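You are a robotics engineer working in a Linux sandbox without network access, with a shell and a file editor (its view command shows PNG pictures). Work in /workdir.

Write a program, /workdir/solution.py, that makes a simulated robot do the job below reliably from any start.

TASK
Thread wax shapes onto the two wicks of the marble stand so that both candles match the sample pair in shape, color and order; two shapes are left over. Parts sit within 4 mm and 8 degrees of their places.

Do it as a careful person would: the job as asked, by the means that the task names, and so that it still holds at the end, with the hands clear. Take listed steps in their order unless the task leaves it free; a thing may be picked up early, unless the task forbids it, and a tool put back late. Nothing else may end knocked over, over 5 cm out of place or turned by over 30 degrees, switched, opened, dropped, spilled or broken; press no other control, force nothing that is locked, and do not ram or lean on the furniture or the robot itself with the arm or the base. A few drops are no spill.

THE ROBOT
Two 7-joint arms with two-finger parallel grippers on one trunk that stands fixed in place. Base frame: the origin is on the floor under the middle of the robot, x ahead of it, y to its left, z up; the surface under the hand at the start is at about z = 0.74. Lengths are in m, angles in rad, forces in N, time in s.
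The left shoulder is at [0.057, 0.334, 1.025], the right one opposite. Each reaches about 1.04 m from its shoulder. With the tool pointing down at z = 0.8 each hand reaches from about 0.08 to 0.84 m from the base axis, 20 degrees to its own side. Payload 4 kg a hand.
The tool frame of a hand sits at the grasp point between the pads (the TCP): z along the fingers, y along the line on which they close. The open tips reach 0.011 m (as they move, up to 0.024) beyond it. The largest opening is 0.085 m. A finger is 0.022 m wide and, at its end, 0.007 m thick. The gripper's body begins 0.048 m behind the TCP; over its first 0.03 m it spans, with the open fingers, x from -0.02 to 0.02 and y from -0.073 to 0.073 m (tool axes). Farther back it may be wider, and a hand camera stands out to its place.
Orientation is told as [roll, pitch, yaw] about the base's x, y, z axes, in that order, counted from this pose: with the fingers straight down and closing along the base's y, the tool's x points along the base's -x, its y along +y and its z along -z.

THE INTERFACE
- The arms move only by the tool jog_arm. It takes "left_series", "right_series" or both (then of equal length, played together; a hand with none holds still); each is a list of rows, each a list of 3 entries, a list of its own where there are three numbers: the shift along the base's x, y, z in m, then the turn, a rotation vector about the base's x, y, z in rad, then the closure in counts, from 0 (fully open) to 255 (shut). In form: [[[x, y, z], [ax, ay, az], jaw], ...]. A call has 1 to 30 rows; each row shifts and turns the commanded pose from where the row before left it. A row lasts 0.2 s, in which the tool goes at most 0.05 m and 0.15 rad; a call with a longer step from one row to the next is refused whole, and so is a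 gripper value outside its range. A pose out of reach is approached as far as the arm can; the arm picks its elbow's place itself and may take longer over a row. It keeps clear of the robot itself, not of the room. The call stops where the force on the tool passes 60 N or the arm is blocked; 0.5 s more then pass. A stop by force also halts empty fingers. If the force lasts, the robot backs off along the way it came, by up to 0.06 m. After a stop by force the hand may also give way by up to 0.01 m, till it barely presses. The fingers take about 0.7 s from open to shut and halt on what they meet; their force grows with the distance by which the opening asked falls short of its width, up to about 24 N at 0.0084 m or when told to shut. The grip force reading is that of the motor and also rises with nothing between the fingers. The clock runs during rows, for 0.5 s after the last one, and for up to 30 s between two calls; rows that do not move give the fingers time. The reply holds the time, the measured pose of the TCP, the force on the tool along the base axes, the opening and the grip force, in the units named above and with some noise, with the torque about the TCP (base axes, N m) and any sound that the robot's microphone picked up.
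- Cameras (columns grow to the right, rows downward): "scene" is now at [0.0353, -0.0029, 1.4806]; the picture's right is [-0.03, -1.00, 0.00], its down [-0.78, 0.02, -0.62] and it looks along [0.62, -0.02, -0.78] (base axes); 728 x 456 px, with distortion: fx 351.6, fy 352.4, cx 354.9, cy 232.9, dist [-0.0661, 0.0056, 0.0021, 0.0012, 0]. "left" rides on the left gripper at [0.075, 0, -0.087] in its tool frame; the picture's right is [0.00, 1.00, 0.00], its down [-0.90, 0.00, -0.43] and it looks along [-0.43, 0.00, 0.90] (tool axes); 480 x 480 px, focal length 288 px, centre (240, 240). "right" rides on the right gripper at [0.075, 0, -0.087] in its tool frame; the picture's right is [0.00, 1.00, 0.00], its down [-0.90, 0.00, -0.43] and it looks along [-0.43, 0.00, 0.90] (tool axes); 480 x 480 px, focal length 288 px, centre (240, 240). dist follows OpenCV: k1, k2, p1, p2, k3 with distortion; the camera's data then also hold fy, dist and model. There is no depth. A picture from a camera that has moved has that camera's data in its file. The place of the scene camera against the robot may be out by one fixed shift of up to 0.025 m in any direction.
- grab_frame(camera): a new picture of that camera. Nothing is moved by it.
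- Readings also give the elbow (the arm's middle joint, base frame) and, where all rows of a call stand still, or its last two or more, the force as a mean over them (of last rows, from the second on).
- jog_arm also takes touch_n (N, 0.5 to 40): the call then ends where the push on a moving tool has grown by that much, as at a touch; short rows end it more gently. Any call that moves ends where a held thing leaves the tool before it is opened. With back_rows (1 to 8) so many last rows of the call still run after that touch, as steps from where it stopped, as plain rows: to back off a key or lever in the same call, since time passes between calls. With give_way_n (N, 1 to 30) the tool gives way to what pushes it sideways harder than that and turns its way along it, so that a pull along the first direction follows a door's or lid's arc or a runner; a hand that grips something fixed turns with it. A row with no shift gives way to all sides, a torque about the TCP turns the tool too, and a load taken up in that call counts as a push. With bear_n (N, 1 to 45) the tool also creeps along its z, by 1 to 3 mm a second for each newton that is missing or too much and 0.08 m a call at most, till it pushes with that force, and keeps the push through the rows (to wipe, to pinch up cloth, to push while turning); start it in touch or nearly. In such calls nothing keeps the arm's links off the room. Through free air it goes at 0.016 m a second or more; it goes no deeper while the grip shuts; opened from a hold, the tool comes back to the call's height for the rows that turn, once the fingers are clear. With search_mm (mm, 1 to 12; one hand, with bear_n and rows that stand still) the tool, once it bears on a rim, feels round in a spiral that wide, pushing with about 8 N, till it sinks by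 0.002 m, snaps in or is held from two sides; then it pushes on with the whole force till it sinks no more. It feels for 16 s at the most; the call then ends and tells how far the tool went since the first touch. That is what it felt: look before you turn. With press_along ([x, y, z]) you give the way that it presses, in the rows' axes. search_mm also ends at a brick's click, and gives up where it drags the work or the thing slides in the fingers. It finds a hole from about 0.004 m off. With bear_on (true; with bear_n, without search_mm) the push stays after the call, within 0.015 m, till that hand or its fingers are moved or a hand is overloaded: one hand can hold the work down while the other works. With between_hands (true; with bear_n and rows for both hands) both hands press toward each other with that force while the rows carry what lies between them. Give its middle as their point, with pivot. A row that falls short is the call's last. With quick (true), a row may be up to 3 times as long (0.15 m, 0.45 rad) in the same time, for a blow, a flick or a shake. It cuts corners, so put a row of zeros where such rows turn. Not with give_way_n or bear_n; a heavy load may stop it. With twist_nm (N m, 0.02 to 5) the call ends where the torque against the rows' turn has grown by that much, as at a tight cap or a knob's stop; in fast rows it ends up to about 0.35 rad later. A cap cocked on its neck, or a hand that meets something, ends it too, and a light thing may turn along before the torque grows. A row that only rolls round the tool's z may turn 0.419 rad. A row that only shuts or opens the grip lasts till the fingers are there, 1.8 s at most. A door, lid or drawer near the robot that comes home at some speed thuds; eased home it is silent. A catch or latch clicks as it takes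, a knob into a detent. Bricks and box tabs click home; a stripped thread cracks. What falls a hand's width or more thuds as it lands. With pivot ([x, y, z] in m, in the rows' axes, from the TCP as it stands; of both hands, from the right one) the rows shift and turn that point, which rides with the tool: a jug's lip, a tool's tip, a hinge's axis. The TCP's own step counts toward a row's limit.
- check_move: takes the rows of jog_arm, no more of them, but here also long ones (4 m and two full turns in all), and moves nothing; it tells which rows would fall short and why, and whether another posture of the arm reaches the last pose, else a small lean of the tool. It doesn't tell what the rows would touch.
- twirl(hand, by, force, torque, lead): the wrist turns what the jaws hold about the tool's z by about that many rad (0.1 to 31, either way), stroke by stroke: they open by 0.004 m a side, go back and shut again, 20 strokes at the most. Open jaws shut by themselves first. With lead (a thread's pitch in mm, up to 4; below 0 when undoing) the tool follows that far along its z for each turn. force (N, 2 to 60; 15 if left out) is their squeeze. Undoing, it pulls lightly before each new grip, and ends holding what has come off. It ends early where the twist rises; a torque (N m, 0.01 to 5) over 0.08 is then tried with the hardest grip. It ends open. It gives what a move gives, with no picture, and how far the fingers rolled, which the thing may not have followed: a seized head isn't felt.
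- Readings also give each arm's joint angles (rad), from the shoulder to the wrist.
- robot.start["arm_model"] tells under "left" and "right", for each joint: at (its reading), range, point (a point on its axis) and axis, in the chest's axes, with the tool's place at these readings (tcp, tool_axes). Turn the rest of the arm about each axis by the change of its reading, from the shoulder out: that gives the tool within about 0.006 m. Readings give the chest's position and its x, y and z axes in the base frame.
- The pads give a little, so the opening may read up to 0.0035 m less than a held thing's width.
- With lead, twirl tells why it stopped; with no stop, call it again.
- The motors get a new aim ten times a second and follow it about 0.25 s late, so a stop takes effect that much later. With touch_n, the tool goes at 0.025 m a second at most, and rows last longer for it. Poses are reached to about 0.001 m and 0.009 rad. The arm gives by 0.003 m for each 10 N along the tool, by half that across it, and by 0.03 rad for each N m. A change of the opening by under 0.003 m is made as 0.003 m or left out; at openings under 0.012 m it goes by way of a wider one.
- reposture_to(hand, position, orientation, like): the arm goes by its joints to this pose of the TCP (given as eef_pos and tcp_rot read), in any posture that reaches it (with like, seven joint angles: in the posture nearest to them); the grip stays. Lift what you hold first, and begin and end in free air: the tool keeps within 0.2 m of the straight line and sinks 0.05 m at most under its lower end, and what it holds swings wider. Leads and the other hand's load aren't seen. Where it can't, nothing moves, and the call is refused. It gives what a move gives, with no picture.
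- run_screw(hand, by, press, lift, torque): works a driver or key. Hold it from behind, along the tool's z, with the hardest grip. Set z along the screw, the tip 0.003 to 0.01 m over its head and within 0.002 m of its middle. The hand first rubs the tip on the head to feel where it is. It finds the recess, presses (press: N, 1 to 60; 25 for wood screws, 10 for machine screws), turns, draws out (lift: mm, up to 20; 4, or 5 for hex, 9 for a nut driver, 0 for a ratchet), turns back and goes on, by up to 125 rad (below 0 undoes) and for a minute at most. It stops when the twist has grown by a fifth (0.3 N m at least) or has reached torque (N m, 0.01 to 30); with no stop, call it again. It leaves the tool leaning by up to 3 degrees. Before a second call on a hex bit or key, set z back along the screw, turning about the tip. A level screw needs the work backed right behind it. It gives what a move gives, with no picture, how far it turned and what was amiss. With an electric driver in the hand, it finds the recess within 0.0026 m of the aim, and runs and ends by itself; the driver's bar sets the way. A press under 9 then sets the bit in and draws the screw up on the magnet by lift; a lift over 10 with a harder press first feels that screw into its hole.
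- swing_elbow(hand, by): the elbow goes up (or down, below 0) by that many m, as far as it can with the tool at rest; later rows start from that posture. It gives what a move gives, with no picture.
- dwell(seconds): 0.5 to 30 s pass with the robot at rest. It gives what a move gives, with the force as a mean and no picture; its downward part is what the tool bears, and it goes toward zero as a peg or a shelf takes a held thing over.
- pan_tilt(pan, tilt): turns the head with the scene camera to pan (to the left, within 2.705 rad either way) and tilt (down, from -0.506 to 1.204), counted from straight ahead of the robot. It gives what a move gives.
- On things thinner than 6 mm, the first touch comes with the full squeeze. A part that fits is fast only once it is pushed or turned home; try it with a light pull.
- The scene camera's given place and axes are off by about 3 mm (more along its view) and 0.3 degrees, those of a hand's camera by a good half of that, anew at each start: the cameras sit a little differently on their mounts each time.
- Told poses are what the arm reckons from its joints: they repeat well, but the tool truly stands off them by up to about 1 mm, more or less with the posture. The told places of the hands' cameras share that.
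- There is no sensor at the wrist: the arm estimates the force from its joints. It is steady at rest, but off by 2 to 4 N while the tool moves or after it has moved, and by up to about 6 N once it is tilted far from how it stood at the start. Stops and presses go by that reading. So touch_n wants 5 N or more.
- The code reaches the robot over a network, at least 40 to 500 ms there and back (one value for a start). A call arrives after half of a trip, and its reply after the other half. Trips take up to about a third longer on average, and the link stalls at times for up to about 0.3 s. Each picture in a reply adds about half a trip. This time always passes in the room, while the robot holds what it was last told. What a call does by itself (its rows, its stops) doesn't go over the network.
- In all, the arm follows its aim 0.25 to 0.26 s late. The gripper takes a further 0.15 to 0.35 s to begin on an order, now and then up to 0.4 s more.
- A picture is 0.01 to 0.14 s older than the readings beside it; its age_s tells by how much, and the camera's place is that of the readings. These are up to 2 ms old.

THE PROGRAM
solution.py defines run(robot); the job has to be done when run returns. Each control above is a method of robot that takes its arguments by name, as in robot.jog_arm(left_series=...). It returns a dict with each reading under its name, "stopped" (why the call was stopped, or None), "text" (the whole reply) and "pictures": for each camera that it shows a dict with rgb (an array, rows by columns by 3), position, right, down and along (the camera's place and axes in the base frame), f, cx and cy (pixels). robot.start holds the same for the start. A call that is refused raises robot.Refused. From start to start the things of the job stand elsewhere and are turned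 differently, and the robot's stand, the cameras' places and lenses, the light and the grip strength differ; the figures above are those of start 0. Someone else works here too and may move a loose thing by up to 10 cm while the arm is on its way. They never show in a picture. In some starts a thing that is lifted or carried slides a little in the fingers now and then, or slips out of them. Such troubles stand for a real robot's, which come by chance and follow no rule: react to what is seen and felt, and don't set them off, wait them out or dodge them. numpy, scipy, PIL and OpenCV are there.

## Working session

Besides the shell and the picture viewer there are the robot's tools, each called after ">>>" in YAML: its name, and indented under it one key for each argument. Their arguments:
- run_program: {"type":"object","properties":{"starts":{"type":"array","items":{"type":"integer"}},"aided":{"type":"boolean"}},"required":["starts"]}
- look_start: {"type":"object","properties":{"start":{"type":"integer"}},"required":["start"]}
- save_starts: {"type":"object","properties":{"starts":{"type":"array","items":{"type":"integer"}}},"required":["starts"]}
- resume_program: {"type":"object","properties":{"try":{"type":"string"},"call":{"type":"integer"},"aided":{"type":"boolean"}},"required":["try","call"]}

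Start 0 reads:
time: 0.0
left_eef_pos: [0.4669, 0.2775, 1.027]
left_tcp_rot: [0.0, 0.0, 0.0]
left_force: [0.0, 0.0, 0.0]
left_wrist_torque: [0.0, 0.0, 0.0]
left_grip_width: 0.0851
left_grasp_force: 0.0
left_joint angles: [-0.637, 0.51, -1.183, 1.583, 0.478, 1.375, 2.543]
left_elbow: [0.2149, 0.4562, 1.3951]
right_eef_pos: [0.4468, -0.108, 1.0435]
right_tcp_rot: [0.0, 0.0, 0.0]
right_force: [0.0, 0.0, 0.0]
right_wrist_torque: [0.0, 0.0, 0.0]
right_grip_width: 0.0851
right_grasp_force: 0.1
right_joint angles: [0.112, 0.403, -0.611, 1.438, 0.232, 1.372, 2.412]
right_elbow: [0.2211, -0.3191, 1.413]
chest position: [-0.0001, -0.0, 1.0246]
chest axes: [[1.0, 0.0, 0.0], [0.0, 1.0, 0.0], [0.0, 0.0, 1.0]]
head pan, tilt: [-0.031, 0.895]
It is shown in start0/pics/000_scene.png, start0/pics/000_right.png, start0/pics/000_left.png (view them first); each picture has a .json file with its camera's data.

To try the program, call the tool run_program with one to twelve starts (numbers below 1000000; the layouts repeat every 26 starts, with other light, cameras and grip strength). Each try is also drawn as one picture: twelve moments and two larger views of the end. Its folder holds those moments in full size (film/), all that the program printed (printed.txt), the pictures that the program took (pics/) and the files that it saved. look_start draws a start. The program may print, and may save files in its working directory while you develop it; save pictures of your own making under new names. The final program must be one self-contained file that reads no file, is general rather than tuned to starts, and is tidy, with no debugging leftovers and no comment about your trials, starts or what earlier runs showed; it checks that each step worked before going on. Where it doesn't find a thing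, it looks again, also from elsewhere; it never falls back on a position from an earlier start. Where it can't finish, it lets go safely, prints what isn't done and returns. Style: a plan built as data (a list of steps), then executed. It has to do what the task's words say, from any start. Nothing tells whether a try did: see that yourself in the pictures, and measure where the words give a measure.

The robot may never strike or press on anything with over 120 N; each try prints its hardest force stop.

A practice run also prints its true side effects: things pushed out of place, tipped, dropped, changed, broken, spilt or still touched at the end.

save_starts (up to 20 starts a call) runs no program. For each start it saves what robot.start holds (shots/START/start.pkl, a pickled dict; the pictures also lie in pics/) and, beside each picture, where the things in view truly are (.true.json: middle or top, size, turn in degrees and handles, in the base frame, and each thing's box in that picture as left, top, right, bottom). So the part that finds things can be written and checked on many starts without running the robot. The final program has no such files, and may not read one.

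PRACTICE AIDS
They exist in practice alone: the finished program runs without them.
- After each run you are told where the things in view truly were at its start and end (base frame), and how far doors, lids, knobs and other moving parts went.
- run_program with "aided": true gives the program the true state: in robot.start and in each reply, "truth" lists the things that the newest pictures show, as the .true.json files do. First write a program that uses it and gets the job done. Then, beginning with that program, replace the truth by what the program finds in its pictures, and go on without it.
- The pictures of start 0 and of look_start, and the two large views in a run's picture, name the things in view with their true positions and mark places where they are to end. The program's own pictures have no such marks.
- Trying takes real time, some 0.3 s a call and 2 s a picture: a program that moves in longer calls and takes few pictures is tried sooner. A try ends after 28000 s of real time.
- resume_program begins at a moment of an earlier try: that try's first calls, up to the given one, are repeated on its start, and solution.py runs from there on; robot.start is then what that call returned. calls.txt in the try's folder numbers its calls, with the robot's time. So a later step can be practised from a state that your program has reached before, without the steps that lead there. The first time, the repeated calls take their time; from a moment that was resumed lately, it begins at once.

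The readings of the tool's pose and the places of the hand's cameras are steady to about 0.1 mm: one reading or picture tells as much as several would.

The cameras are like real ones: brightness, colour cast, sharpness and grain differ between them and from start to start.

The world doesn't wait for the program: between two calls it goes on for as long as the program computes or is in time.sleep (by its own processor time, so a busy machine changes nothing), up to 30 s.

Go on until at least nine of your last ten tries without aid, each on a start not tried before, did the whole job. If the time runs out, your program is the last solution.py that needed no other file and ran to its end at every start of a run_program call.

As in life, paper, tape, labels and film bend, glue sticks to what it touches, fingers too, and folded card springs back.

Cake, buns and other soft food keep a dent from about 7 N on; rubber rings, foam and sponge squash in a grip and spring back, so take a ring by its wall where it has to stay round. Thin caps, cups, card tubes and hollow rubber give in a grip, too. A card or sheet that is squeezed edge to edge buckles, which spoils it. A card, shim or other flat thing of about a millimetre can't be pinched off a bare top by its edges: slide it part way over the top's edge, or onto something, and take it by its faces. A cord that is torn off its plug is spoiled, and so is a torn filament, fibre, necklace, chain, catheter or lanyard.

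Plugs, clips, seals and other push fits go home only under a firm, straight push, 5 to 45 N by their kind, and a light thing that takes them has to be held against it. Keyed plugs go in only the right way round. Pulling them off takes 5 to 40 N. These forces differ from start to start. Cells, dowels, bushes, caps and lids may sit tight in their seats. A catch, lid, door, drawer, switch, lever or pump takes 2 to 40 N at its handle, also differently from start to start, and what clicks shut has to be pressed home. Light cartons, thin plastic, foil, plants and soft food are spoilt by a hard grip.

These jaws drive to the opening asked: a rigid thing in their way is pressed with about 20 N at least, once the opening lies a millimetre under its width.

```bash
cd /workdir; ls -laR . | head -60; cat start0/pics/*.json
```

```text
.:
total 16
drwxr-xr-x  4 agent agent 4096 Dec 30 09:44 .
drwxr-xr-x 22 root  root  4096 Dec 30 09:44 ..
drwxr-xr-x  2 agent agent 4096 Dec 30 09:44 pics
drwxr-xr-x  3 agent agent 4096 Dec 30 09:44 start0

./pics:
total 8
drwxr-xr-x 2 agent agent 4096 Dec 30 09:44 .
drwxr-xr-x 4 agent agent 4096 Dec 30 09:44 ..

./start0:
total 12
drwxr-xr-x 3 agent agent 4096 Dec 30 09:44 .
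drwxr-xr-x 4 agent agent 4096 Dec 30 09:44 ..
drwxr-xr-x 2 agent agent 4096 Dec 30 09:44 pics

./start0/pics:
total 1180
drwxr-xr-x 2 agent agent   4096 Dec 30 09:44 .
drwxr-xr-x 3 agent agent   4096 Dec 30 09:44 ..
-rw-r--r-- 1 agent agent    192 Jan  1  1970 000_left.json
-rw-r--r-- 1 agent agent 316415 Jan  1  1970 000_left.png
-rw-r--r-- 1 agent agent    197 Jan  1  1970 000_right.json
-rw-r--r-- 1 agent agent 347612 Jan  1  1970 000_right.png
-rw-r--r-- 1 agent agent    278 Jan  1  1970 000_scene.json
-rw-r--r-- 1 agent agent 518045 Jan  1  1970 000_scene.png
{"position": [0.392, 0.2779, 1.1143], "right": [-0.0005, 1.0, 0.0012], "down": [0.9031, -0.0, 0.4295], "along": [0.4296, 0.0013, -0.9031], "f": 287.8, "cx": 240.0, "cy": 240.0, "age_s": 0.028}{"position": [0.3722, -0.1078, 1.1299], "right": [-0.0004, 1.0, 0.0016], "down": [0.9026, -0.0003, 0.4306], "along": [0.4306, 0.0016, -0.9026], "f": 287.8, "cx": 240.0, "cy": 240.0, "age_s": 0.041}{"position": [0.0353, -0.0029, 1.4806], "right": [-0.0316, -0.9995, 0.0], "down": [-0.7804, 0.0246, -0.6249], "along": [0.6245, -0.0197, -0.7807], "f": 351.6, "cx": 354.9, "cy": 232.9, "fy": 352.4, "dist": [-0.0661, 0.0056, 0.0021, 0.0012, 0], "model": "radial", "age_s": 0.049}
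```

View /workdir/start0/pics/000_scene.png

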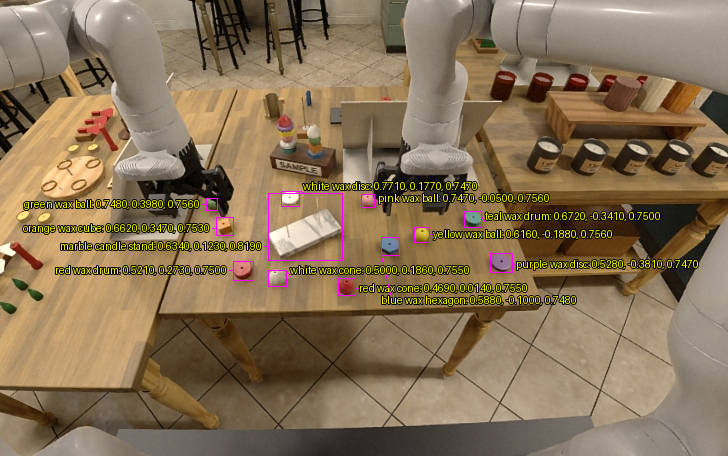

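View /workdir/start0/pics/000_right.png

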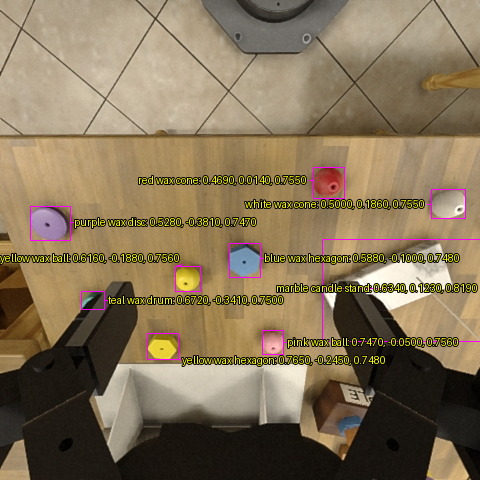

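View /workdir/start0/pics/000_left.png

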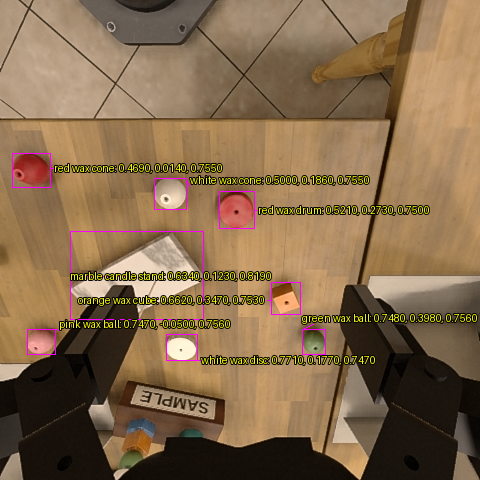

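>>> save_starts:
  starts: [0,1,2,3,4,5,6,7,8,9,10,11,12,13,14,15,16,17,18,19]

```text
shots/0: start.pkl, pics/000_scene.true.json, pics/000_right.true.json, pics/000_left.true.json
shots/1: start.pkl, pics/000_scene.true.json, pics/000_right.true.json, pics/000_left.true.json
shots/2: start.pkl, pics/000_scene.true.json, pics/000_right.true.json, pics/000_left.true.json
shots/3: start.pkl, pics/000_scene.true.json, pics/000_right.true.json, pics/000_left.true.json
shots/4: start.pkl, pics/000_scene.true.json, pics/000_right.true.json, pics/000_left.true.json
shots/5: start.pkl, pics/000_scene.true.json, pics/000_right.true.json, pics/000_left.true.json
shots/6: start.pkl, pics/000_scene.true.json, pics/000_right.true.json, pics/000_left.true.json
shots/7: start.pkl, pics/000_scene.true.json, pics/000_right.true.json, pics/000_left.true.json
shots/8: start.pkl, pics/000_scene.true.json, pics/000_right.true.json, pics/000_left.true.json
shots/9: start.pkl, pics/000_scene.true.json, pics/000_right.true.json, pics/000_left.true.json
shots/10: start.pkl, pics/000_scene.true.json, pics/000_right.true.json, pics/000_left.true.json
shots/11: start.pkl, pics/000_scene.true.json, pics/000_right.true.json, pics/000_left.true.json
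shots/12: start.pkl, pics/000_scene.true.json, pics/000_right.true.json, pics/000_left.true.json
shots/13: start.pkl, pics/000_scene.true.json, pics/000_right.true.json, pics/000_left.true.json
shots/14: start.pkl, pics/000_scene.true.json, pics/000_right.true.json, pics/000_left.true.json
shots/15: start.pkl, pics/000_scene.true.json, pics/000_right.true.json, pics/000_left.true.json
shots/16: start.pkl, pics/000_scene.true.json, pics/000_right.true.json, pics/000_left.true.json
shots/17: start.pkl, pics/000_scene.true.json, pics/000_right.true.json, pics/000_left.true.json
shots/18: start.pkl, pics/000_scene.true.json, pics/000_right.true.json, pics/000_left.true.json
shots/19: start.pkl, pics/000_scene.true.json, pics/000_right.true.json, pics/000_left.true.json
```

>>> look_start:
  start: 1

```text
time: 0.0
left_eef_pos: [0.4252, 0.1759, 1.0849]
left_tcp_rot: [0.002, -0.002, -0.002]
left_force: [0.0, 0.0, 0.0]
left_wrist_torque: [0.0, 0.0, 0.0]
left_grip_width: 0.0853
left_grasp_force: 0.1
left_joint angles: [-0.082, 0.257, -0.632, 1.489, 0.154, 1.445, 2.59]
left_elbow: [0.163, 0.3451, 1.4329]
right_eef_pos: [0.5132, -0.1786, 1.0243]
right_tcp_rot: [0.002, -0.002, 0.0]
right_force: [0.0, 0.0, 0.0]
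right_wrist_torque: [0.0, 0.0, 0.0]
right_grip_width: 0.0853
right_grasp_force: 0.0
right_joint angles: [-0.162, 0.546, -0.82, 1.37, 0.396, 1.393, 2.489]
right_elbow: [0.2699, -0.372, 1.3871]
chest position: [-0.0, 0.0001, 1.0247]
chest axes: [[1.0, 0.0, 0.0], [0.0, 1.0, 0.0], [0.0, 0.0, 1.0]]
head pan, tilt: [0.058, 0.894]
pictures: runs/002_start1/pics/000_scene.png, runs/002_start1/pics/000_right.png, runs/002_start1/pics/000_left.png
```

>>> save_starts:
  starts: [20,21,22,23,24,25,26,27,28,29,30,31,32,33,34,35,36,37,38,39]

```text
shots/20: start.pkl, pics/000_scene.true.json, pics/000_right.true.json, pics/000_left.true.json
shots/21: start.pkl, pics/000_scene.true.json, pics/000_right.true.json, pics/000_left.true.json
shots/22: start.pkl, pics/000_scene.true.json, pics/000_right.true.json, pics/000_left.true.json
shots/23: start.pkl, pics/000_scene.true.json, pics/000_right.true.json, pics/000_left.true.json
shots/24: start.pkl, pics/000_scene.true.json, pics/000_right.true.json, pics/000_left.true.json
shots/25: start.pkl, pics/000_scene.true.json, pics/000_right.true.json, pics/000_left.true.json
shots/26: start.pkl, pics/000_scene.true.json, pics/000_right.true.json, pics/000_left.true.json
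shots/27: start.pkl, pics/000_scene.true.json, pics/000_right.true.json, pics/000_left.true.json
shots/28: start.pkl, pics/000_scene.true.json, pics/000_right.true.json, pics/000_left.true.json
shots/29: start.pkl, pics/000_scene.true.json, pics/000_right.true.json, pics/000_left.true.json
shots/30: start.pkl, pics/000_scene.true.json, pics/000_right.true.json, pics/000_left.true.json
shots/31: start.pkl, pics/000_scene.true.json, pics/000_right.true.json, pics/000_left.true.json
shots/32: start.pkl, pics/000_scene.true.json, pics/000_right.true.json, pics/000_left.true.json
shots/33: start.pkl, pics/000_scene.true.json, pics/000_right.true.json, pics/000_left.true.json
shots/34: start.pkl, pics/000_scene.true.json, pics/000_right.true.json, pics/000_left.true.json
shots/35: start.pkl, pics/000_scene.true.json, pics/000_right.true.json, pics/000_left.true.json
shots/36: start.pkl, pics/000_scene.true.json, pics/000_right.true.json, pics/000_left.true.json
shots/37: start.pkl, pics/000_scene.true.json, pics/000_right.true.json, pics/000_left.true.json
shots/38: start.pkl, pics/000_scene.true.json, pics/000_right.true.json, pics/000_left.true.json
shots/39: start.pkl, pics/000_scene.true.json, pics/000_right.true.json, pics/000_left.true.json
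```

```bash
cd /workdir; ls shots/0 shots/0/pics; cat shots/0/pics/000_scene.true.json; nproc; python -V; python -c "
import pickle
s=pickle.load(open('shots/0/start.pkl','rb'))
for k,v in s.items():
    if k=='pictures':
        for c,p in v.items(): print(c,{a:(b if a!='rgb' else b.shape) for a,b in p.items()})
    else: print(k,v)
"; pip list 2>/dev/null
```

```text
shots/0:
pics
start.pkl

shots/0/pics:
000_left.json
000_left.png
000_left.true.json
000_right.json
000_right.png
000_right.true.json
000_scene.json
000_scene.png
000_scene.true.json
{"time_s": 0.0, "things": [{"name": "marble candle stand", "centre": [0.634, 0.123, 0.819], "size": [0.18, 0.085, 0.159], "yaw": -61.0, "tilt": 0, "foot_top_z": [0.74, 0.899], "box": [268, 193, 342, 260]}, {"name": "teal wax drum", "centre": [0.672, -0.341, 0.75], "size": [0.046, 0.046, 0.02], "yaw": -27.0, "tilt": 0, "foot_top_z": [0.74, 0.76], "box": [464, 211, 481, 227]}, {"name": "white wax disc", "centre": [0.771, 0.177, 0.747], "size": [0.051, 0.051, 0.013], "yaw": 179.0, "tilt": 0, "foot_top_z": [0.74, 0.753], "box": [281, 191, 299, 206]}, {"name": "pink wax ball", "centre": [0.747, -0.05, 0.756], "size": [0.038, 0.038, 0.032], "yaw": 2.0, "tilt": 0, "foot_top_z": [0.74, 0.772], "box": [361, 194, 374, 207]}, {"name": "yellow wax hexagon", "centre": [0.765, -0.245, 0.748], "size": [0.045, 0.052, 0.016], "yaw": 175.0, "tilt": 0, "foot_top_z": [0.74, 0.756]}, {"name": "purple wax disc", "centre": [0.528, -0.381, 0.747], "size": [0.051, 0.051, 0.013], "yaw": -20.0, "tilt": 0, "foot_top_z": [0.74, 0.753], "box": [490, 253, 512, 272]}, {"name": "red wax cone", "centre": [0.469, 0.014, 0.755], "size": [0.04, 0.04, 0.03], "yaw": -78.0, "tilt": 0, "foot_top_z": [0.74, 0.77], "box": [338, 278, 355, 295]}, {"name": "blue wax hexagon",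 "centre": [0.588, -0.1, 0.748], "size": [0.045, 0.052, 0.016], "yaw": 143.0, "tilt": 0, "foot_top_z": [0.74, 0.756], "box": [381, 237, 399, 255]}, {"name": "orange wax cube", "centre": [0.662, 0.347, 0.753], "size": [0.045, 0.045, 0.026], "yaw": -21.0, "tilt": 0, "foot_top_z": [0.74, 0.766], "box": [216, 217, 233, 235]}, {"name": "green wax ball", "centre": [0.748, 0.398, 0.756], "size": [0.038, 0.038, 0.032], "yaw": -165.0, "tilt": 0, "foot_top_z": [0.74, 0.772], "box": [206, 198, 217, 210]}, {"name": "white wax cone", "centre": [0.5, 0.186, 0.755], "size": [0.04, 0.04, 0.03], "yaw": 33.0, "tilt": 0, "foot_top_z": [0.74, 0.77], "box": [268, 270, 286, 286]}, {"name": "red wax drum", "centre": [0.521, 0.273, 0.75], "size": [0.046, 0.046, 0.02], "yaw": -29.0, "tilt": 0, "foot_top_z": [0.74, 0.76], "box": [233, 261, 253, 280]}, {"name": "yellow wax ball", "centre": [0.616, -0.188, 0.756], "size": [0.038, 0.038, 0.032], "yaw": -64.0, "tilt": 0, "foot_top_z": [0.74, 0.772], "box": [414, 227, 429, 242]}]}2
Python 3.13.15
stopped None
text time: 0.0
left_eef_pos: [0.4669, 0.2775, 1.027]
left_tcp_rot: [0.0, 0.0, 0.0]
left_force: [0.0, 0.0, 0.0]
left_wrist_torque: [0.0, 0.0, 0.0]
left_grip_width: 0.0851
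left_grasp_force: 0.0
left_joint angles: [-0.637, 0.51, -1.183, 1.583, 0.478, 1.375, 2.543]
left_elbow: [0.2149, 0.4562, 1.3951]
right_eef_pos: [0.4468, -0.108, 1.0435]
right_tcp_rot: [0.0, 0.0, 0.0]
right_force: [0.0, 0.0, 0.0]
right_wrist_torque: [0.0, 0.0, 0.0]
right_grip_width: 0.0851
right_grasp_force: 0.1
right_joint angles: [0.112, 0.403, -0.611, 1.438, 0.232, 1.372, 2.412]
right_elbow: [0.2211, -0.3191, 1.413]
chest position: [-0.0001, -0.0, 1.0246]
chest axes: [[1.0, 0.0, 0.0], [0.0, 1.0, 0.0], [0.0, 0.0, 1.0]]
head pan, tilt: [-0.031, 0.895]
time 0.0
left_eef_pos [0.4669, 0.2775, 1.027]
left_tcp_rot [0.0, 0.0, 0.0]
left_force [0.0, 0.0, 0.0]
left_wrist_torque [0.0, 0.0, 0.0]
left_grip_width 0.0851
left_grasp_force 0.0
left_joint angles [-0.637, 0.51, -1.183, 1.583, 0.478, 1.375, 2.543]
left_elbow [0.2149, 0.4562, 1.3951]
right_eef_pos [0.4468, -0.108, 1.0435]
right_tcp_rot [0.0, 0.0, 0.0]
right_force [0.0, 0.0, 0.0]
right_wrist_torque [0.0, 0.0, 0.0]
right_grip_width 0.0851
right_grasp_force 0.1
right_joint angles [0.112, 0.403, -0.611, 1.438, 0.232, 1.372, 2.412]
right_elbow [0.2211, -0.3191, 1.413]
chest position [-0.0001, -0.0, 1.0246]
chest axes [[1.0, 0.0, 0.0], [0.0, 1.0, 0.0], [0.0, 0.0, 1.0]]
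head pan, tilt [-0.031, 0.895]
scene {'position': array([ 0.0353, -0.0029,  1.4806]), 'right': array([-0.0316, -0.9995,  0.    ]), 'down': array([-0.7804,  0.0246, -0.6249]), 'along': array([ 0.6245, -0.0197, -0.7807]), 'f': 351.6, 'cx': 354.9, 'cy': 232.9, 'fy': 352.4, 'dist': array([-0.0661,  0.0056,  0.0021,  0.0012,  0.    ]), 'model': 'radial', 'age_s': 0.049, 'rgb': (456, 728, 3)}
right {'position': array([ 0.3722, -0.1078,  1.1299]), 'right': array([-4.0e-04,  1.0e+00,  1.6e-03]), 'down': array([ 9.026e-01, -3.000e-04,  4.306e-01]), 'along': array([ 0.4306,  0.0016, -0.9026]), 'f': 287.8, 'cx': 240.0, 'cy': 240.0, 'age_s': 0.041, 'rgb': (480, 480, 3)}
left {'position': array([0.392 , 0.2779, 1.1143]), 'right': array([-5.0e-04,  1.0e+00,  1.2e-03]), 'down': array([ 0.9031, -0.    ,  0.4295]), 'along': array([ 0.4296,  0.0013, -0.9031]), 'f': 287.8, 'cx': 240.0, 'cy': 240.0, 'age_s': 0.028, 'rgb': (480, 480, 3)}
arm_model {'left': {'at': [-0.63652, 0.50946, -1.18368, 1.58371, 0.47787, 1.37445, 2.5426], 'range': [[-3.05433, 3.05433], [-2.19911, 2.19911], [-3.05433, 3.05433], [0.03491, 2.53073], [-3.05433, 3.05433], [-2.04204, 2.04204], [-3.05433, 3.05433]], 'point': [[0.06, 0.33, -0.1284], [0.0568, 0.3343, 0.0], [0.1355, 0.4004, 0.1837], [0.2153, 0.4564, 0.3702], [0.3815, 0.3363, 0.3324], [0.4672, 0.2776, 0.3116], [0.467, 0.2774, 0.1442]], 'axis': [[0.0, 0.0, -1.0], [-0.5944, 0.8041, 0.0], [0.3922, 0.2899, 0.873], [0.4256, 0.7842, -0.4516], [0.8104, -0.5524, -0.1954], [0.5631, 0.8264, -0.0006], [-0.0007, -0.0003, -1.0]], 'slides': [False, False, False, False, False, False, False], 'tcp': [0.4669, 0.2774, 0.0021], 'tool_axes': [[-1.0, -0.0008, 0.0007], [-0.0008, 1.0, -0.0003], [-0.0007, -0.0003, -1.0]]}, 'right': {'at': [0.11135, 0.40265, -0.61104, 1.43833, 0.23143, 1.37253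, 2.41205], 'range': [[-3.05433, 3.05433], [-2.19911, 2.19911], [-3.05433, 3.05433], [0.03491, 2.53073], [-3.05433, 3.05433], [-2.04204, 2.04204], [-3.05433, 3.05433]], 'point': [[0.06, -0.33, -0.1284], [0.0606, -0.3353, 0.0], [0.1432, -0.3325, 0.1936], [0.2212, -0.3185, 0.3885], [0.3696, -0.1774, 0.349], [0.4468, -0.108, 0.3282], [0.4468, -0.1079, 0.1607]], 'axis': [[0.0, 0.0, 1.0], [-0.1111, 0.9938, 0.0], [-0.3894, -0.0435, -0.92], [-0.6156, 0.7553, 0.2248], [-0.7306, -0.6539, 0.1967], [-0.667, 0.7451, -0.0001], [-0.0002, -0.0001, 1.0]], 'slides': [False, False, False, False, False, False, False], 'tcp': [0.4468, -0.1079, 0.0187], 'tool_axes': [[-1.0, -0.0006, -0.0002], [-0.0006, 1.0, 0.0001], [0.0002, 0.0001, -1.0]]}}
```

View /workdir/runs/002_start1/pics/000_scene.png

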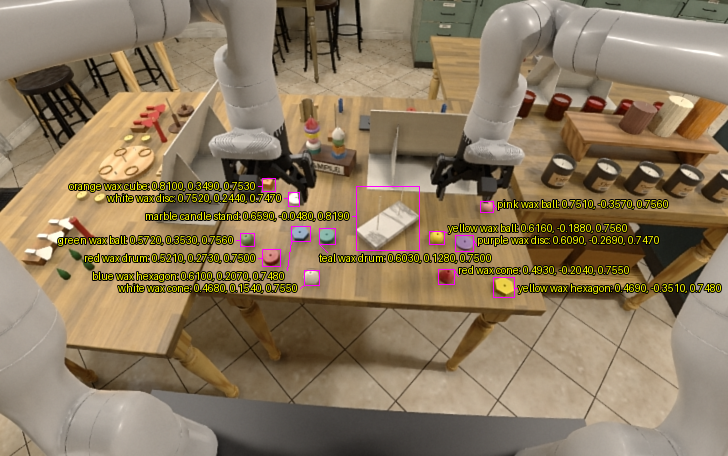

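```bash
cd /workdir; python -c "
import json,pickle
for s in range(40):
    th={}
    for c in ['scene','left','right']:
        for t in json.load(open(f'shots/{s}/pics/000_{c}.true.json'))['things']:
            th[t['name']]=t
    st=th['marble candle stand']
    print(s,len(th),st['centre'],st['yaw'],st['size'],st['foot_top_z'])
    if s<4 or s==26:
        for n in sorted(th): print('    ',n,th[n]['centre'],th[n]['size'],th[n]['yaw'], [k for k in th[n] if k not in ('name','centre','size','yaw','tilt','foot_top_z','box')])
    import collections
names=collections.Counter()
import numpy as np
P=[]
for s in range(40):
    th={}
    for c in ['scene','left','right']:
        for t in json.load(open(f'shots/{s}/pics/000_{c}.true.json'))['things']:
            th[t['name']]=t
    for n in th: names[(n,tuple(th[n]['size']))]+=1
    P+=[t['centre'] for n,t in th.items() if 'wax' in n]
for k,v in sorted(names.items()): print(k,v)
P=np.array(P);print(P.min(0),P.max(0))
"; pip list 2>/dev/null; python -c "import cv2,scipy,numpy;print(cv2.__version__,scipy.__version__,numpy.__version__)"
```

```text
0 13 [0.634, 0.123, 0.819] -61.0 [0.18, 0.085, 0.159] [0.74, 0.899]
     blue wax hexagon [0.588, -0.1, 0.748] [0.045, 0.052, 0.016] 143.0 []
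     green wax ball [0.748, 0.398, 0.756] [0.038, 0.038, 0.032] -165.0 []
     marble candle stand [0.634, 0.123, 0.819] [0.18, 0.085, 0.159] -61.0 []
     orange wax cube [0.662, 0.347, 0.753] [0.045, 0.045, 0.026] -21.0 []
     pink wax ball [0.747, -0.05, 0.756] [0.038, 0.038, 0.032] 2.0 []
     purple wax disc [0.528, -0.381, 0.747] [0.051, 0.051, 0.013] -20.0 []
     red wax cone [0.469, 0.014, 0.755] [0.04, 0.04, 0.03] -78.0 []
     red wax drum [0.521, 0.273, 0.75] [0.046, 0.046, 0.02] -29.0 []
     teal wax drum [0.672, -0.341, 0.75] [0.046, 0.046, 0.02] -27.0 []
     white wax cone [0.5, 0.186, 0.755] [0.04, 0.04, 0.03] 33.0 []
     white wax disc [0.771, 0.177, 0.747] [0.051, 0.051, 0.013] 179.0 []
     yellow wax ball [0.616, -0.188, 0.756] [0.038, 0.038, 0.032] -64.0 []
     yellow wax hexagon [0.765, -0.245, 0.748] [0.045, 0.052, 0.016] 175.0 []
1 13 [0.659, -0.048, 0.819] -45.0 [0.18, 0.085, 0.159] [0.74, 0.899]
     blue wax hexagon [0.61, 0.207, 0.748] [0.045, 0.052, 0.016] 62.0 []
     green wax ball [0.572, 0.353, 0.756] [0.038, 0.038, 0.032] 32.0 []
     marble candle stand [0.659, -0.048, 0.819] [0.18, 0.085, 0.159] -45.0 []
     orange wax cube [0.81, 0.349, 0.753] [0.045, 0.045, 0.026] -144.0 []
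     pink wax ball [0.751, -0.357, 0.756] [0.038, 0.038, 0.032] -159.0 []
     purple wax disc [0.609, -0.269, 0.747] [0.051, 0.051, 0.013] -135.0 []
     red wax cone [0.493, -0.204, 0.755] [0.04, 0.04, 0.03] -124.0 []
     red wax drum [0.521, 0.273, 0.75] [0.046, 0.046, 0.02] -29.0 []
     teal wax drum [0.603, 0.128, 0.75] [0.046, 0.046, 0.02] 74.0 []
     white wax cone [0.468, 0.154, 0.755] [0.04, 0.04, 0.03] 115.0 []
     white wax disc [0.752, 0.244, 0.747] [0.051, 0.051, 0.013] 147.0 []
     yellow wax ball [0.616, -0.188, 0.756] [0.038, 0.038, 0.032] -64.0 []
     yellow wax hexagon [0.469, -0.351, 0.748] [0.045, 0.052, 0.016] -32.0 []
2 13 [0.582, 0.031, 0.819] -1.0 [0.18, 0.085, 0.159] [0.74, 0.899]
     blue wax hexagon [0.553, 0.35, 0.748] [0.045, 0.052, 0.016] -3.0 []
     green wax ball [0.779, 0.184, 0.756] [0.038, 0.038, 0.032] -7.0 []
     marble candle stand [0.582, 0.031, 0.819] [0.18, 0.085, 0.159] -1.0 []
     orange wax cube [0.725, 0.252, 0.753] [0.045, 0.045, 0.026] 97.0 []
     pink wax ball [0.626, -0.336, 0.756] [0.038, 0.038, 0.032] -117.0 []
     purple wax disc [0.494, -0.118, 0.747] [0.051, 0.051, 0.013] 29.0 []
     red wax cone [0.746, -0.2, 0.755] [0.04, 0.04, 0.03] -49.0 []
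     red wax drum [0.521, 0.273, 0.75] [0.046, 0.046, 0.02] -29.0 []
     teal wax drum [0.75, -0.042, 0.75] [0.046, 0.046, 0.02] -103.0 []
     white wax cone [0.495, 0.165, 0.755] [0.04, 0.04, 0.03] -36.0 []
     white wax disc [0.648, 0.168, 0.747] [0.051, 0.051, 0.013] 93.0 []
     yellow wax ball [0.616, -0.188, 0.756] [0.038, 0.038, 0.032] -64.0 []
     yellow wax hexagon [0.526, -0.213, 0.748] [0.045, 0.052, 0.016] -153.0 []
3 13 [0.636, 0.007, 0.819] -180.0 [0.18, 0.085, 0.159] [0.74, 0.899]
     blue wax hexagon [0.585, 0.12, 0.748] [0.045, 0.052, 0.016] 173.0 []
     green wax ball [0.689, 0.135, 0.756] [0.038, 0.038, 0.032] 23.0 []
     marble candle stand [0.636, 0.007, 0.819] [0.18, 0.085, 0.159] -180.0 []
     orange wax cube [0.636, 0.407, 0.753] [0.045, 0.045, 0.026] 158.0 []
     pink wax ball [0.463, -0.183, 0.756] [0.038, 0.038, 0.032] -89.0 []
     purple wax disc [0.475, 0.039, 0.747] [0.051, 0.051, 0.013] -135.0 []
     red wax cone [0.744, -0.081, 0.755] [0.04, 0.04, 0.03] -176.0 []
     red wax drum [0.521, 0.273, 0.75] [0.046, 0.046, 0.02] -29.0 []
     teal wax drum [0.732, -0.317, 0.75] [0.046, 0.046, 0.02] -148.0 []
     white wax cone [0.542, -0.113, 0.755] [0.04, 0.04, 0.03] -78.0 []
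     white wax disc [0.779, 0.094, 0.747] [0.051, 0.051, 0.013] -130.0 []
     yellow wax ball [0.616, -0.188, 0.756] [0.038, 0.038, 0.032] -64.0 []
     yellow wax hexagon [0.518, -0.379, 0.748] [0.045, 0.052, 0.016] -180.0 []
4 13 [0.519, 0.003, 0.819] -5.0 [0.18, 0.085, 0.159] [0.74, 0.899]
5 14 [0.552, 0.031, 0.819] 77.0 [0.18, 0.085, 0.159] [0.74, 0.899]
6 13 [0.708, 0.106, 0.819] 129.0 [0.18, 0.085, 0.159] [0.74, 0.899]
7 13 [0.683, -0.043, 0.819] -24.0 [0.18, 0.085, 0.159] [0.74, 0.899]
8 13 [0.698, -0.075, 0.819] 90.0 [0.18, 0.085, 0.159] [0.74, 0.899]
9 13 [0.652, -0.084, 0.819] 94.0 [0.18, 0.085, 0.159] [0.74, 0.899]
10 13 [0.573, 0.087, 0.819] 158.0 [0.18, 0.085, 0.159] [0.74, 0.899]
11 13 [0.579, -0.23, 0.819] -91.0 [0.18, 0.085, 0.159] [0.74, 0.899]
12 13 [0.625, 0.008, 0.819] -80.0 [0.18, 0.085, 0.159] [0.74, 0.899]
13 13 [0.73, -0.148, 0.819] 84.0 [0.18, 0.085, 0.159] [0.74, 0.899]
14 14 [0.605, -0.06, 0.819] -112.0 [0.18, 0.085, 0.159] [0.74, 0.899]
15 13 [0.561, -0.01, 0.819] 89.0 [0.18, 0.085, 0.159] [0.74, 0.899]
16 13 [0.652, 0.028, 0.819] 140.0 [0.18, 0.085, 0.159] [0.74, 0.899]
17 13 [0.711, -0.044, 0.819] -72.0 [0.18, 0.085, 0.159] [0.74, 0.899]
18 13 [0.709, 0.015, 0.819] -92.0 [0.18, 0.085, 0.159] [0.74, 0.899]
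19 13 [0.609, 0.017, 0.819] 98.0 [0.18, 0.085, 0.159] [0.74, 0.899]
20 13 [0.739, -0.099, 0.819] 25.0 [0.18, 0.085, 0.159] [0.74, 0.899]
21 12 [0.522, -0.034, 0.819] -52.0 [0.18, 0.085, 0.159] [0.74, 0.899]
22 13 [0.639, 0.063, 0.819] 177.0 [0.18, 0.085, 0.159] [0.74, 0.899]
23 13 [0.573, 0.13, 0.819] 88.0 [0.18, 0.085, 0.159] [0.74, 0.899]
24 13 [0.682, -0.027, 0.819] 82.0 [0.18, 0.085, 0.159] [0.74, 0.899]
25 13 [0.667, 0.002, 0.819] 158.0 [0.18, 0.085, 0.159] [0.74, 0.899]
26 14 [0.634, 0.123, 0.819] -61.0 [0.18, 0.085, 0.159] [0.74, 0.899]
     blue wax hexagon [0.588, -0.1, 0.748] [0.045, 0.052, 0.016] 143.0 []
     green wax ball [0.748, 0.398, 0.756] [0.038, 0.038, 0.032] -165.0 []
     marble candle stand [0.634, 0.123, 0.819] [0.18, 0.085, 0.159] -61.0 []
     orange wax cube [0.662, 0.347, 0.753] [0.045, 0.045, 0.026] -21.0 []
     pillar mold leaflet [0.911, -0.19, 0.873] [0.42, 0.193, 0.265] 90.0 []
     pink wax ball [0.747, -0.05, 0.756] [0.038, 0.038, 0.032] 2.0 []
     purple wax disc [0.528, -0.381, 0.747] [0.051, 0.051, 0.013] -20.0 []
     red wax cone [0.469, 0.014, 0.755] [0.04, 0.04, 0.03] -78.0 []
     red wax drum [0.521, 0.273, 0.75] [0.046, 0.046, 0.02] -29.0 []
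     teal wax drum [0.672, -0.341, 0.75] [0.046, 0.046, 0.02] -27.0 []
     white wax cone [0.5, 0.186, 0.755] [0.04, 0.04, 0.03] 33.0 []
     white wax disc [0.771, 0.177, 0.747] [0.051, 0.051, 0.013] 179.0 []
     yellow wax ball [0.616, -0.188, 0.756] [0.038, 0.038, 0.032] -64.0 []
     yellow wax hexagon [0.765, -0.245, 0.748] [0.045, 0.052, 0.016] 175.0 []
27 13 [0.659, -0.048, 0.819] -45.0 [0.18, 0.085, 0.159] [0.74, 0.899]
28 13 [0.582, 0.031, 0.819] -1.0 [0.18, 0.085, 0.159] [0.74, 0.899]
29 13 [0.636, 0.007, 0.819] -180.0 [0.18, 0.085, 0.159] [0.74, 0.899]
30 13 [0.519, 0.003, 0.819] -5.0 [0.18, 0.085, 0.159] [0.74, 0.899]
31 14 [0.552, 0.031, 0.819] 77.0 [0.18, 0.085, 0.159] [0.74, 0.899]
32 16 [0.708, 0.106, 0.819] 129.0 [0.18, 0.085, 0.159] [0.74, 0.899]
33 14 [0.683, -0.043, 0.819] -24.0 [0.18, 0.085, 0.159] [0.74, 0.899]
34 13 [0.698, -0.075, 0.819] 90.0 [0.18, 0.085, 0.159] [0.74, 0.899]
35 13 [0.652, -0.084, 0.819] 94.0 [0.18, 0.085, 0.159] [0.74, 0.899]
36 14 [0.573, 0.087, 0.819] 158.0 [0.18, 0.085, 0.159] [0.74, 0.899]
37 13 [0.579, -0.23, 0.819] -91.0 [0.18, 0.085, 0.159] [0.74, 0.899]
38 14 [0.625, 0.008, 0.819] -80.0 [0.18, 0.085, 0.159] [0.74, 0.899]
39 14 [0.73, -0.148, 0.819] 84.0 [0.18, 0.085, 0.159] [0.74, 0.899]
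('blue wax hexagon', (0.045, 0.052, 0.016)) 40
('carousel leaflet', (0.42, 0.193, 0.265)) 2
('green wax ball', (0.038, 0.038, 0.032)) 40
('marble candle stand', (0.18, 0.085, 0.159)) 40
('orange wax cube', (0.045, 0.045, 0.026)) 40
('pillar mold leaflet', (0.42, 0.193, 0.265)) 4
('pink wax ball', (0.038, 0.038, 0.032)) 40
('purple wax disc', (0.051, 0.051, 0.013)) 40
('red wax cone', (0.04, 0.04, 0.03)) 40
('red wax drum', (0.046, 0.046, 0.02)) 40
('sample candle pair', (0.19, 0.09, 0.189)) 5
('teal wax drum', (0.046, 0.046, 0.02)) 40
('white wax cone', (0.04, 0.04, 0.03)) 40
('white wax disc', (0.051, 0.051, 0.013)) 40
('yellow wax ball', (0.038, 0.038, 0.032)) 39
('yellow wax hexagon', (0.045, 0.052, 0.016)) 40
[ 0.426 -0.458  0.747] [0.879 0.441 0.756]
4.12.0 1.16.1 2.3.5
```

```bash
cd /workdir; mkdir -p v; python -c "
import pickle,cv2,numpy as np
ims=[]
for s in range(12):
    st=pickle.load(open(f'shots/{s}/start.pkl','rb'))
    im=st['pictures']['scene']['rgb'][60:330,170:560]
    ims.append(im)
g=np.vstack([np.hstack(ims[i*4:i*4+4]) for i in range(3)])
cv2.imwrite('v/a.png',g[...,::-1])
st=pickle.load(open(f'shots/0/start.pkl','rb'))
im=st['pictures']['scene']['rgb'][90:270,240:400]
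cv2.imwrite('v/b.png',cv2.resize(im,None,fx=5,fy=5,interpolation=cv2.INTER_CUBIC)[...,::-1])
"
```

```text
(no output)
```

View /workdir/v/a.png

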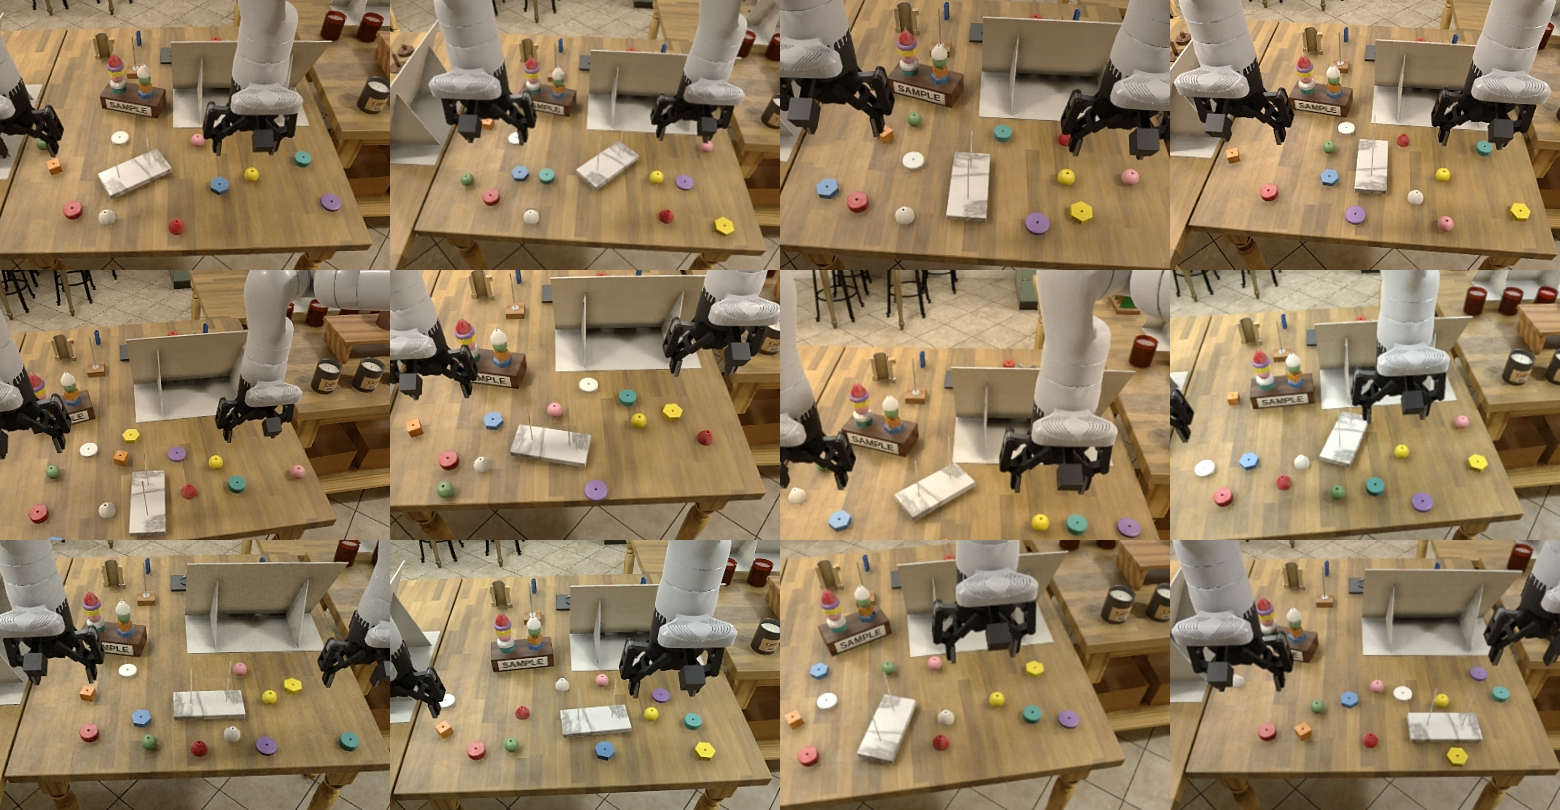

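View /workdir/v/b.png

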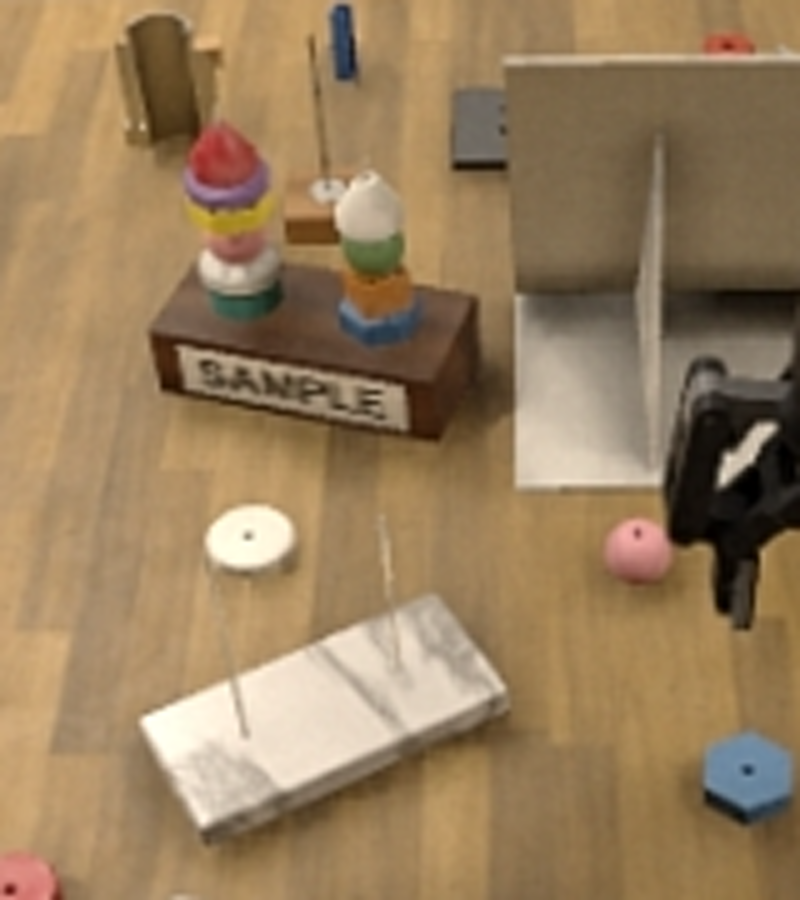

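```bash
cd /workdir; python -c "
import json
for s in range(40):
    th={}
    for c in ['scene','left','right']:
        for t in json.load(open(f'shots/{s}/pics/000_{c}.true.json'))['things']:
            th[t['name']]=t
    for n,t in th.items():
        if 'wax' not in n and 'marble' not in n: print(s,t)
"
```

```text
5 {'name': 'sample candle pair', 'centre': [0.817, 0.204, 0.834], 'size': [0.19, 0.09, 0.189], 'yaw': -103.0, 'tilt': 0, 'foot_top_z': [0.74, 0.929], 'box': [429, 318, 480, 381]}
14 {'name': 'sample candle pair', 'centre': [0.842, 0.179, 0.834], 'size': [0.19, 0.09, 0.189], 'yaw': -72.0, 'tilt': 0, 'foot_top_z': [0.74, 0.929], 'box': [443, 350, 480, 380]}
26 {'name': 'pillar mold leaflet', 'centre': [0.911, -0.19, 0.873], 'size': [0.42, 0.193, 0.265], 'yaw': 90.0, 'tilt': 0, 'foot_top_z': [0.74, 1.005], 'box': [93, 343, 342, 480]}
31 {'name': 'sample candle pair', 'centre': [0.817, 0.204, 0.834], 'size': [0.19, 0.09, 0.189], 'yaw': -103.0, 'tilt': 0, 'foot_top_z': [0.74, 0.929], 'box': [411, 336, 480, 372]}
32 {'name': 'sample candle pair', 'centre': [0.901, 0.274, 0.834], 'size': [0.19, 0.09, 0.189], 'yaw': -107.0, 'tilt': 0, 'foot_top_z': [0.74, 0.929], 'box': [442, 360, 472, 369]}
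32 {'name': 'pillar mold leaflet', 'centre': [0.911, -0.14, 0.873], 'size': [0.42, 0.193, 0.265], 'yaw': 90.0, 'tilt': 0, 'foot_top_z': [0.74, 1.005], 'box': [109, 350, 354, 449]}
32 {'name': 'carousel leaflet', 'centre': [0.84, 0.621, 0.873], 'size': [0.42, 0.193, 0.265], 'yaw': 180.0, 'tilt': 0, 'foot_top_z': [0.74, 1.005]}
33 {'name': 'pillar mold leaflet', 'centre': [0.911, -0.19, 0.873], 'size': [0.42, 0.193, 0.265], 'yaw': 90.0, 'tilt': 0, 'foot_top_z': [0.74, 1.005], 'box': [116, 347, 371, 473]}
36 {'name': 'carousel leaflet', 'centre': [0.84, 0.571, 0.873], 'size': [0.42, 0.193, 0.265], 'yaw': 180.0, 'tilt': 0, 'foot_top_z': [0.74, 1.005]}
38 {'name': 'pillar mold leaflet', 'centre': [0.911, -0.19, 0.873], 'size': [0.42, 0.193, 0.265], 'yaw': 90.0, 'tilt': 0, 'foot_top_z': [0.74, 1.005], 'box': [109, 362, 361, 468]}
39 {'name': 'sample candle pair', 'centre': [0.852, 0.258, 0.834], 'size': [0.19, 0.09, 0.189], 'yaw': -68.0, 'tilt': 0, 'foot_top_z': [0.74, 0.929], 'box': [437, 339, 480, 376]}
```

```bash
cd /workdir; cat > truth.py <<'E'
import json
def truth(s):
    th={}
    for k in (s,s%26,s%26+26):
        for c in ['scene','left','right']:
            try: d=json.load(open(f'/workdir/shots/{k}/pics/000_{c}.true.json'))
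            except FileNotFoundError: continue
            for t in d['things']: th.setdefault(t['name'],t)
    return th
E
python -c "
import cv2,numpy as np
from truth import truth
col=dict(blue=(200,120,60),green=(60,160,60),orange=(0,130,255),pink=(180,150,255),purple=(200,80,150),red=(0,0,220),teal=(150,150,0),white=(120,120,120),yellow=(0,210,230))
ims=[]
md=[]
for s in range(26):
    th=truth(s); im=np.full((200,310,3),255,np.uint8)
    px=lambda p:(int((0.52-p[1])*300),int((1.03-p[0])*300))
    P=[]
    for n,t in th.items():
        c=t['centre']
        if 'wax' in n: cv2.circle(im,px(c),int(t['size'][0]*150),col[n.split()[0]],-1 if n not in('red wax drum','yellow wax ball') else 1);P.append(c[:2])
        else:
            a=np.radians(t['yaw']);u=np.array([np.cos(a),np.sin(a)]);v=np.array([-u[1],u[0]])
            cv2.polylines(im,[np.array([px(np.array(c[:2])+i*u*t['size'][0]/2+j*v*t['size'][1]/2) for i,j in((1,1),(1,-1),(-1,-1),(-1,1))])],True,(0,0,0))
    P=np.array(P);D=np.linalg.norm(P[:,None]-P[None],axis=2)+np.eye(len(P));md.append(round(D.min(),3))
    cv2.putText(im,str(s),(3,15),0,.5,(0,0,0));cv2.rectangle(im,(0,0),(309,199),(0,0,0));ims.append(im)
ims+=[im*0]*4
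cv2.imwrite('v/a.png',np.vstack([np.hstack(ims[i*5:i*5+5]) for i in range(6)]))
print([float(m) for m in md])
"
cat > solution.py <<'E'
import numpy as np, pickle, cv2
from scipy.spatial.transform import Rotation as Rot
R0=np.diag([-1.,1,-1])
def ori(tilt,head):
    s,c=np.sin(tilt),np.cos(tilt)
    return Rot.from_euler('z',head).as_matrix()@np.array([[c,0,s],[0,-1,0],[s,0,-c]])
class H:
    def __init__(s,robot):
        s.r=robot; s.last=robot.start; s.jaw={'left':0,'right':0}; s.log=[]
    def pose(s,h):
        return np.array(s.last[h+'_eef_pos']),Rot.from_euler('xyz',s.last[h+'_tcp_rot']).as_matrix()@R0
    def move(s,h,p,R=None,**k):
        p0,Rc=s.pose(h); R=Rc if R is None else R
        d=np.array(p)-p0; w=Rot.from_matrix(R@Rc.T).as_rotvec()
        n=int(max(np.linalg.norm(d)/0.04,np.linalg.norm(w)/0.14))+1
        rows=[[(d/n).tolist(),(w/n).tolist(),s.jaw[h]]]*n
        for i in range(0,n,30):
            s.last=s.r.jog_arm(**{h+'_series':rows[i:i+30]},**k)
        print('move',h,np.round(p,4),s.last[h+'_eef_pos'],s.last['stopped'],s.last[h+'_joint angles'],list(s.last['pictures']))
    def pic(s,c,tag):
        r=s.r.grab_frame(camera=c)
        s.log.append((tag,c,r))
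        return r
def run(robot):
    T={t['name']:t for t in robot.start['truth']} if isinstance(robot.start['truth'],list) else robot.start['truth']
    print(T.keys())
    h=H(robot)
    h.move('right',[0.40,-0.5,1.05])
    print(h.last['text'])
    h.move('left',[0.40,0.5,1.05])
    r=h.pic('scene','s0'); print(r['text'], r.keys())
    th=np.radians(41)
    for a in (1.5,3.0):
        h.move('left',[0.45,0.4,1.05],Rot.from_euler('z',a).as_matrix()@R0)
    h.move('left',[0.55,0.3,1.0],ori(th,-0.2))
    h.pic('left','l0'); h.pic('scene','s1')
    st=np.array(T['marble candle stand']['centre'])
    for d in ([0,0,0.96],[-0.06,0,0.93],[-0.1,0.0,0.93],[-0.05,0.06,0.93],[-0.05,-0.06,0.93]):
        h.move('left',[st[0]+d[0],st[1]+d[1],d[2]],ori(th,-0.2)); h.pic('left','stand')
    h.pic('scene','s2')
    h.move('left',[0.72,0.25,0.96],ori(np.radians(85),0)); h.pic('left','sample');h.pic('scene','s2')
    h.move('left',[0.78,0.25,0.96],ori(np.radians(70),0)); h.pic('left','sample')
    h.move('left',[0.6,0.25,0.98],ori(th,0))
    for n in ('white wax cone','red wax drum','orange wax cube','green wax ball'):
        c=T[n]['centre']
        h.move('left',[c[0],c[1],0.95],ori(th,0))
        h.move('left',[c[0]-0.04,c[1],0.80],ori(th,0)); h.pic('left',n)
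        h.move('left',[c[0],c[1],0.80],ori(th,0)); h.pic('left',n)
        h.move('left',[c[0],c[1],0.95],ori(th,0))
    pickle.dump(h.log,open('log.pkl','wb'))
E
```

```text
[0.089, 0.079, 0.083, 0.099, 0.085, 0.082, 0.082, 0.074, 0.082, 0.089, 0.072, 0.074, 0.079, 0.09, 0.081, 0.069, 0.084, 0.066, 0.079, 0.084, 0.088, 0.078, 0.068, 0.085, 0.089, 0.074]
```

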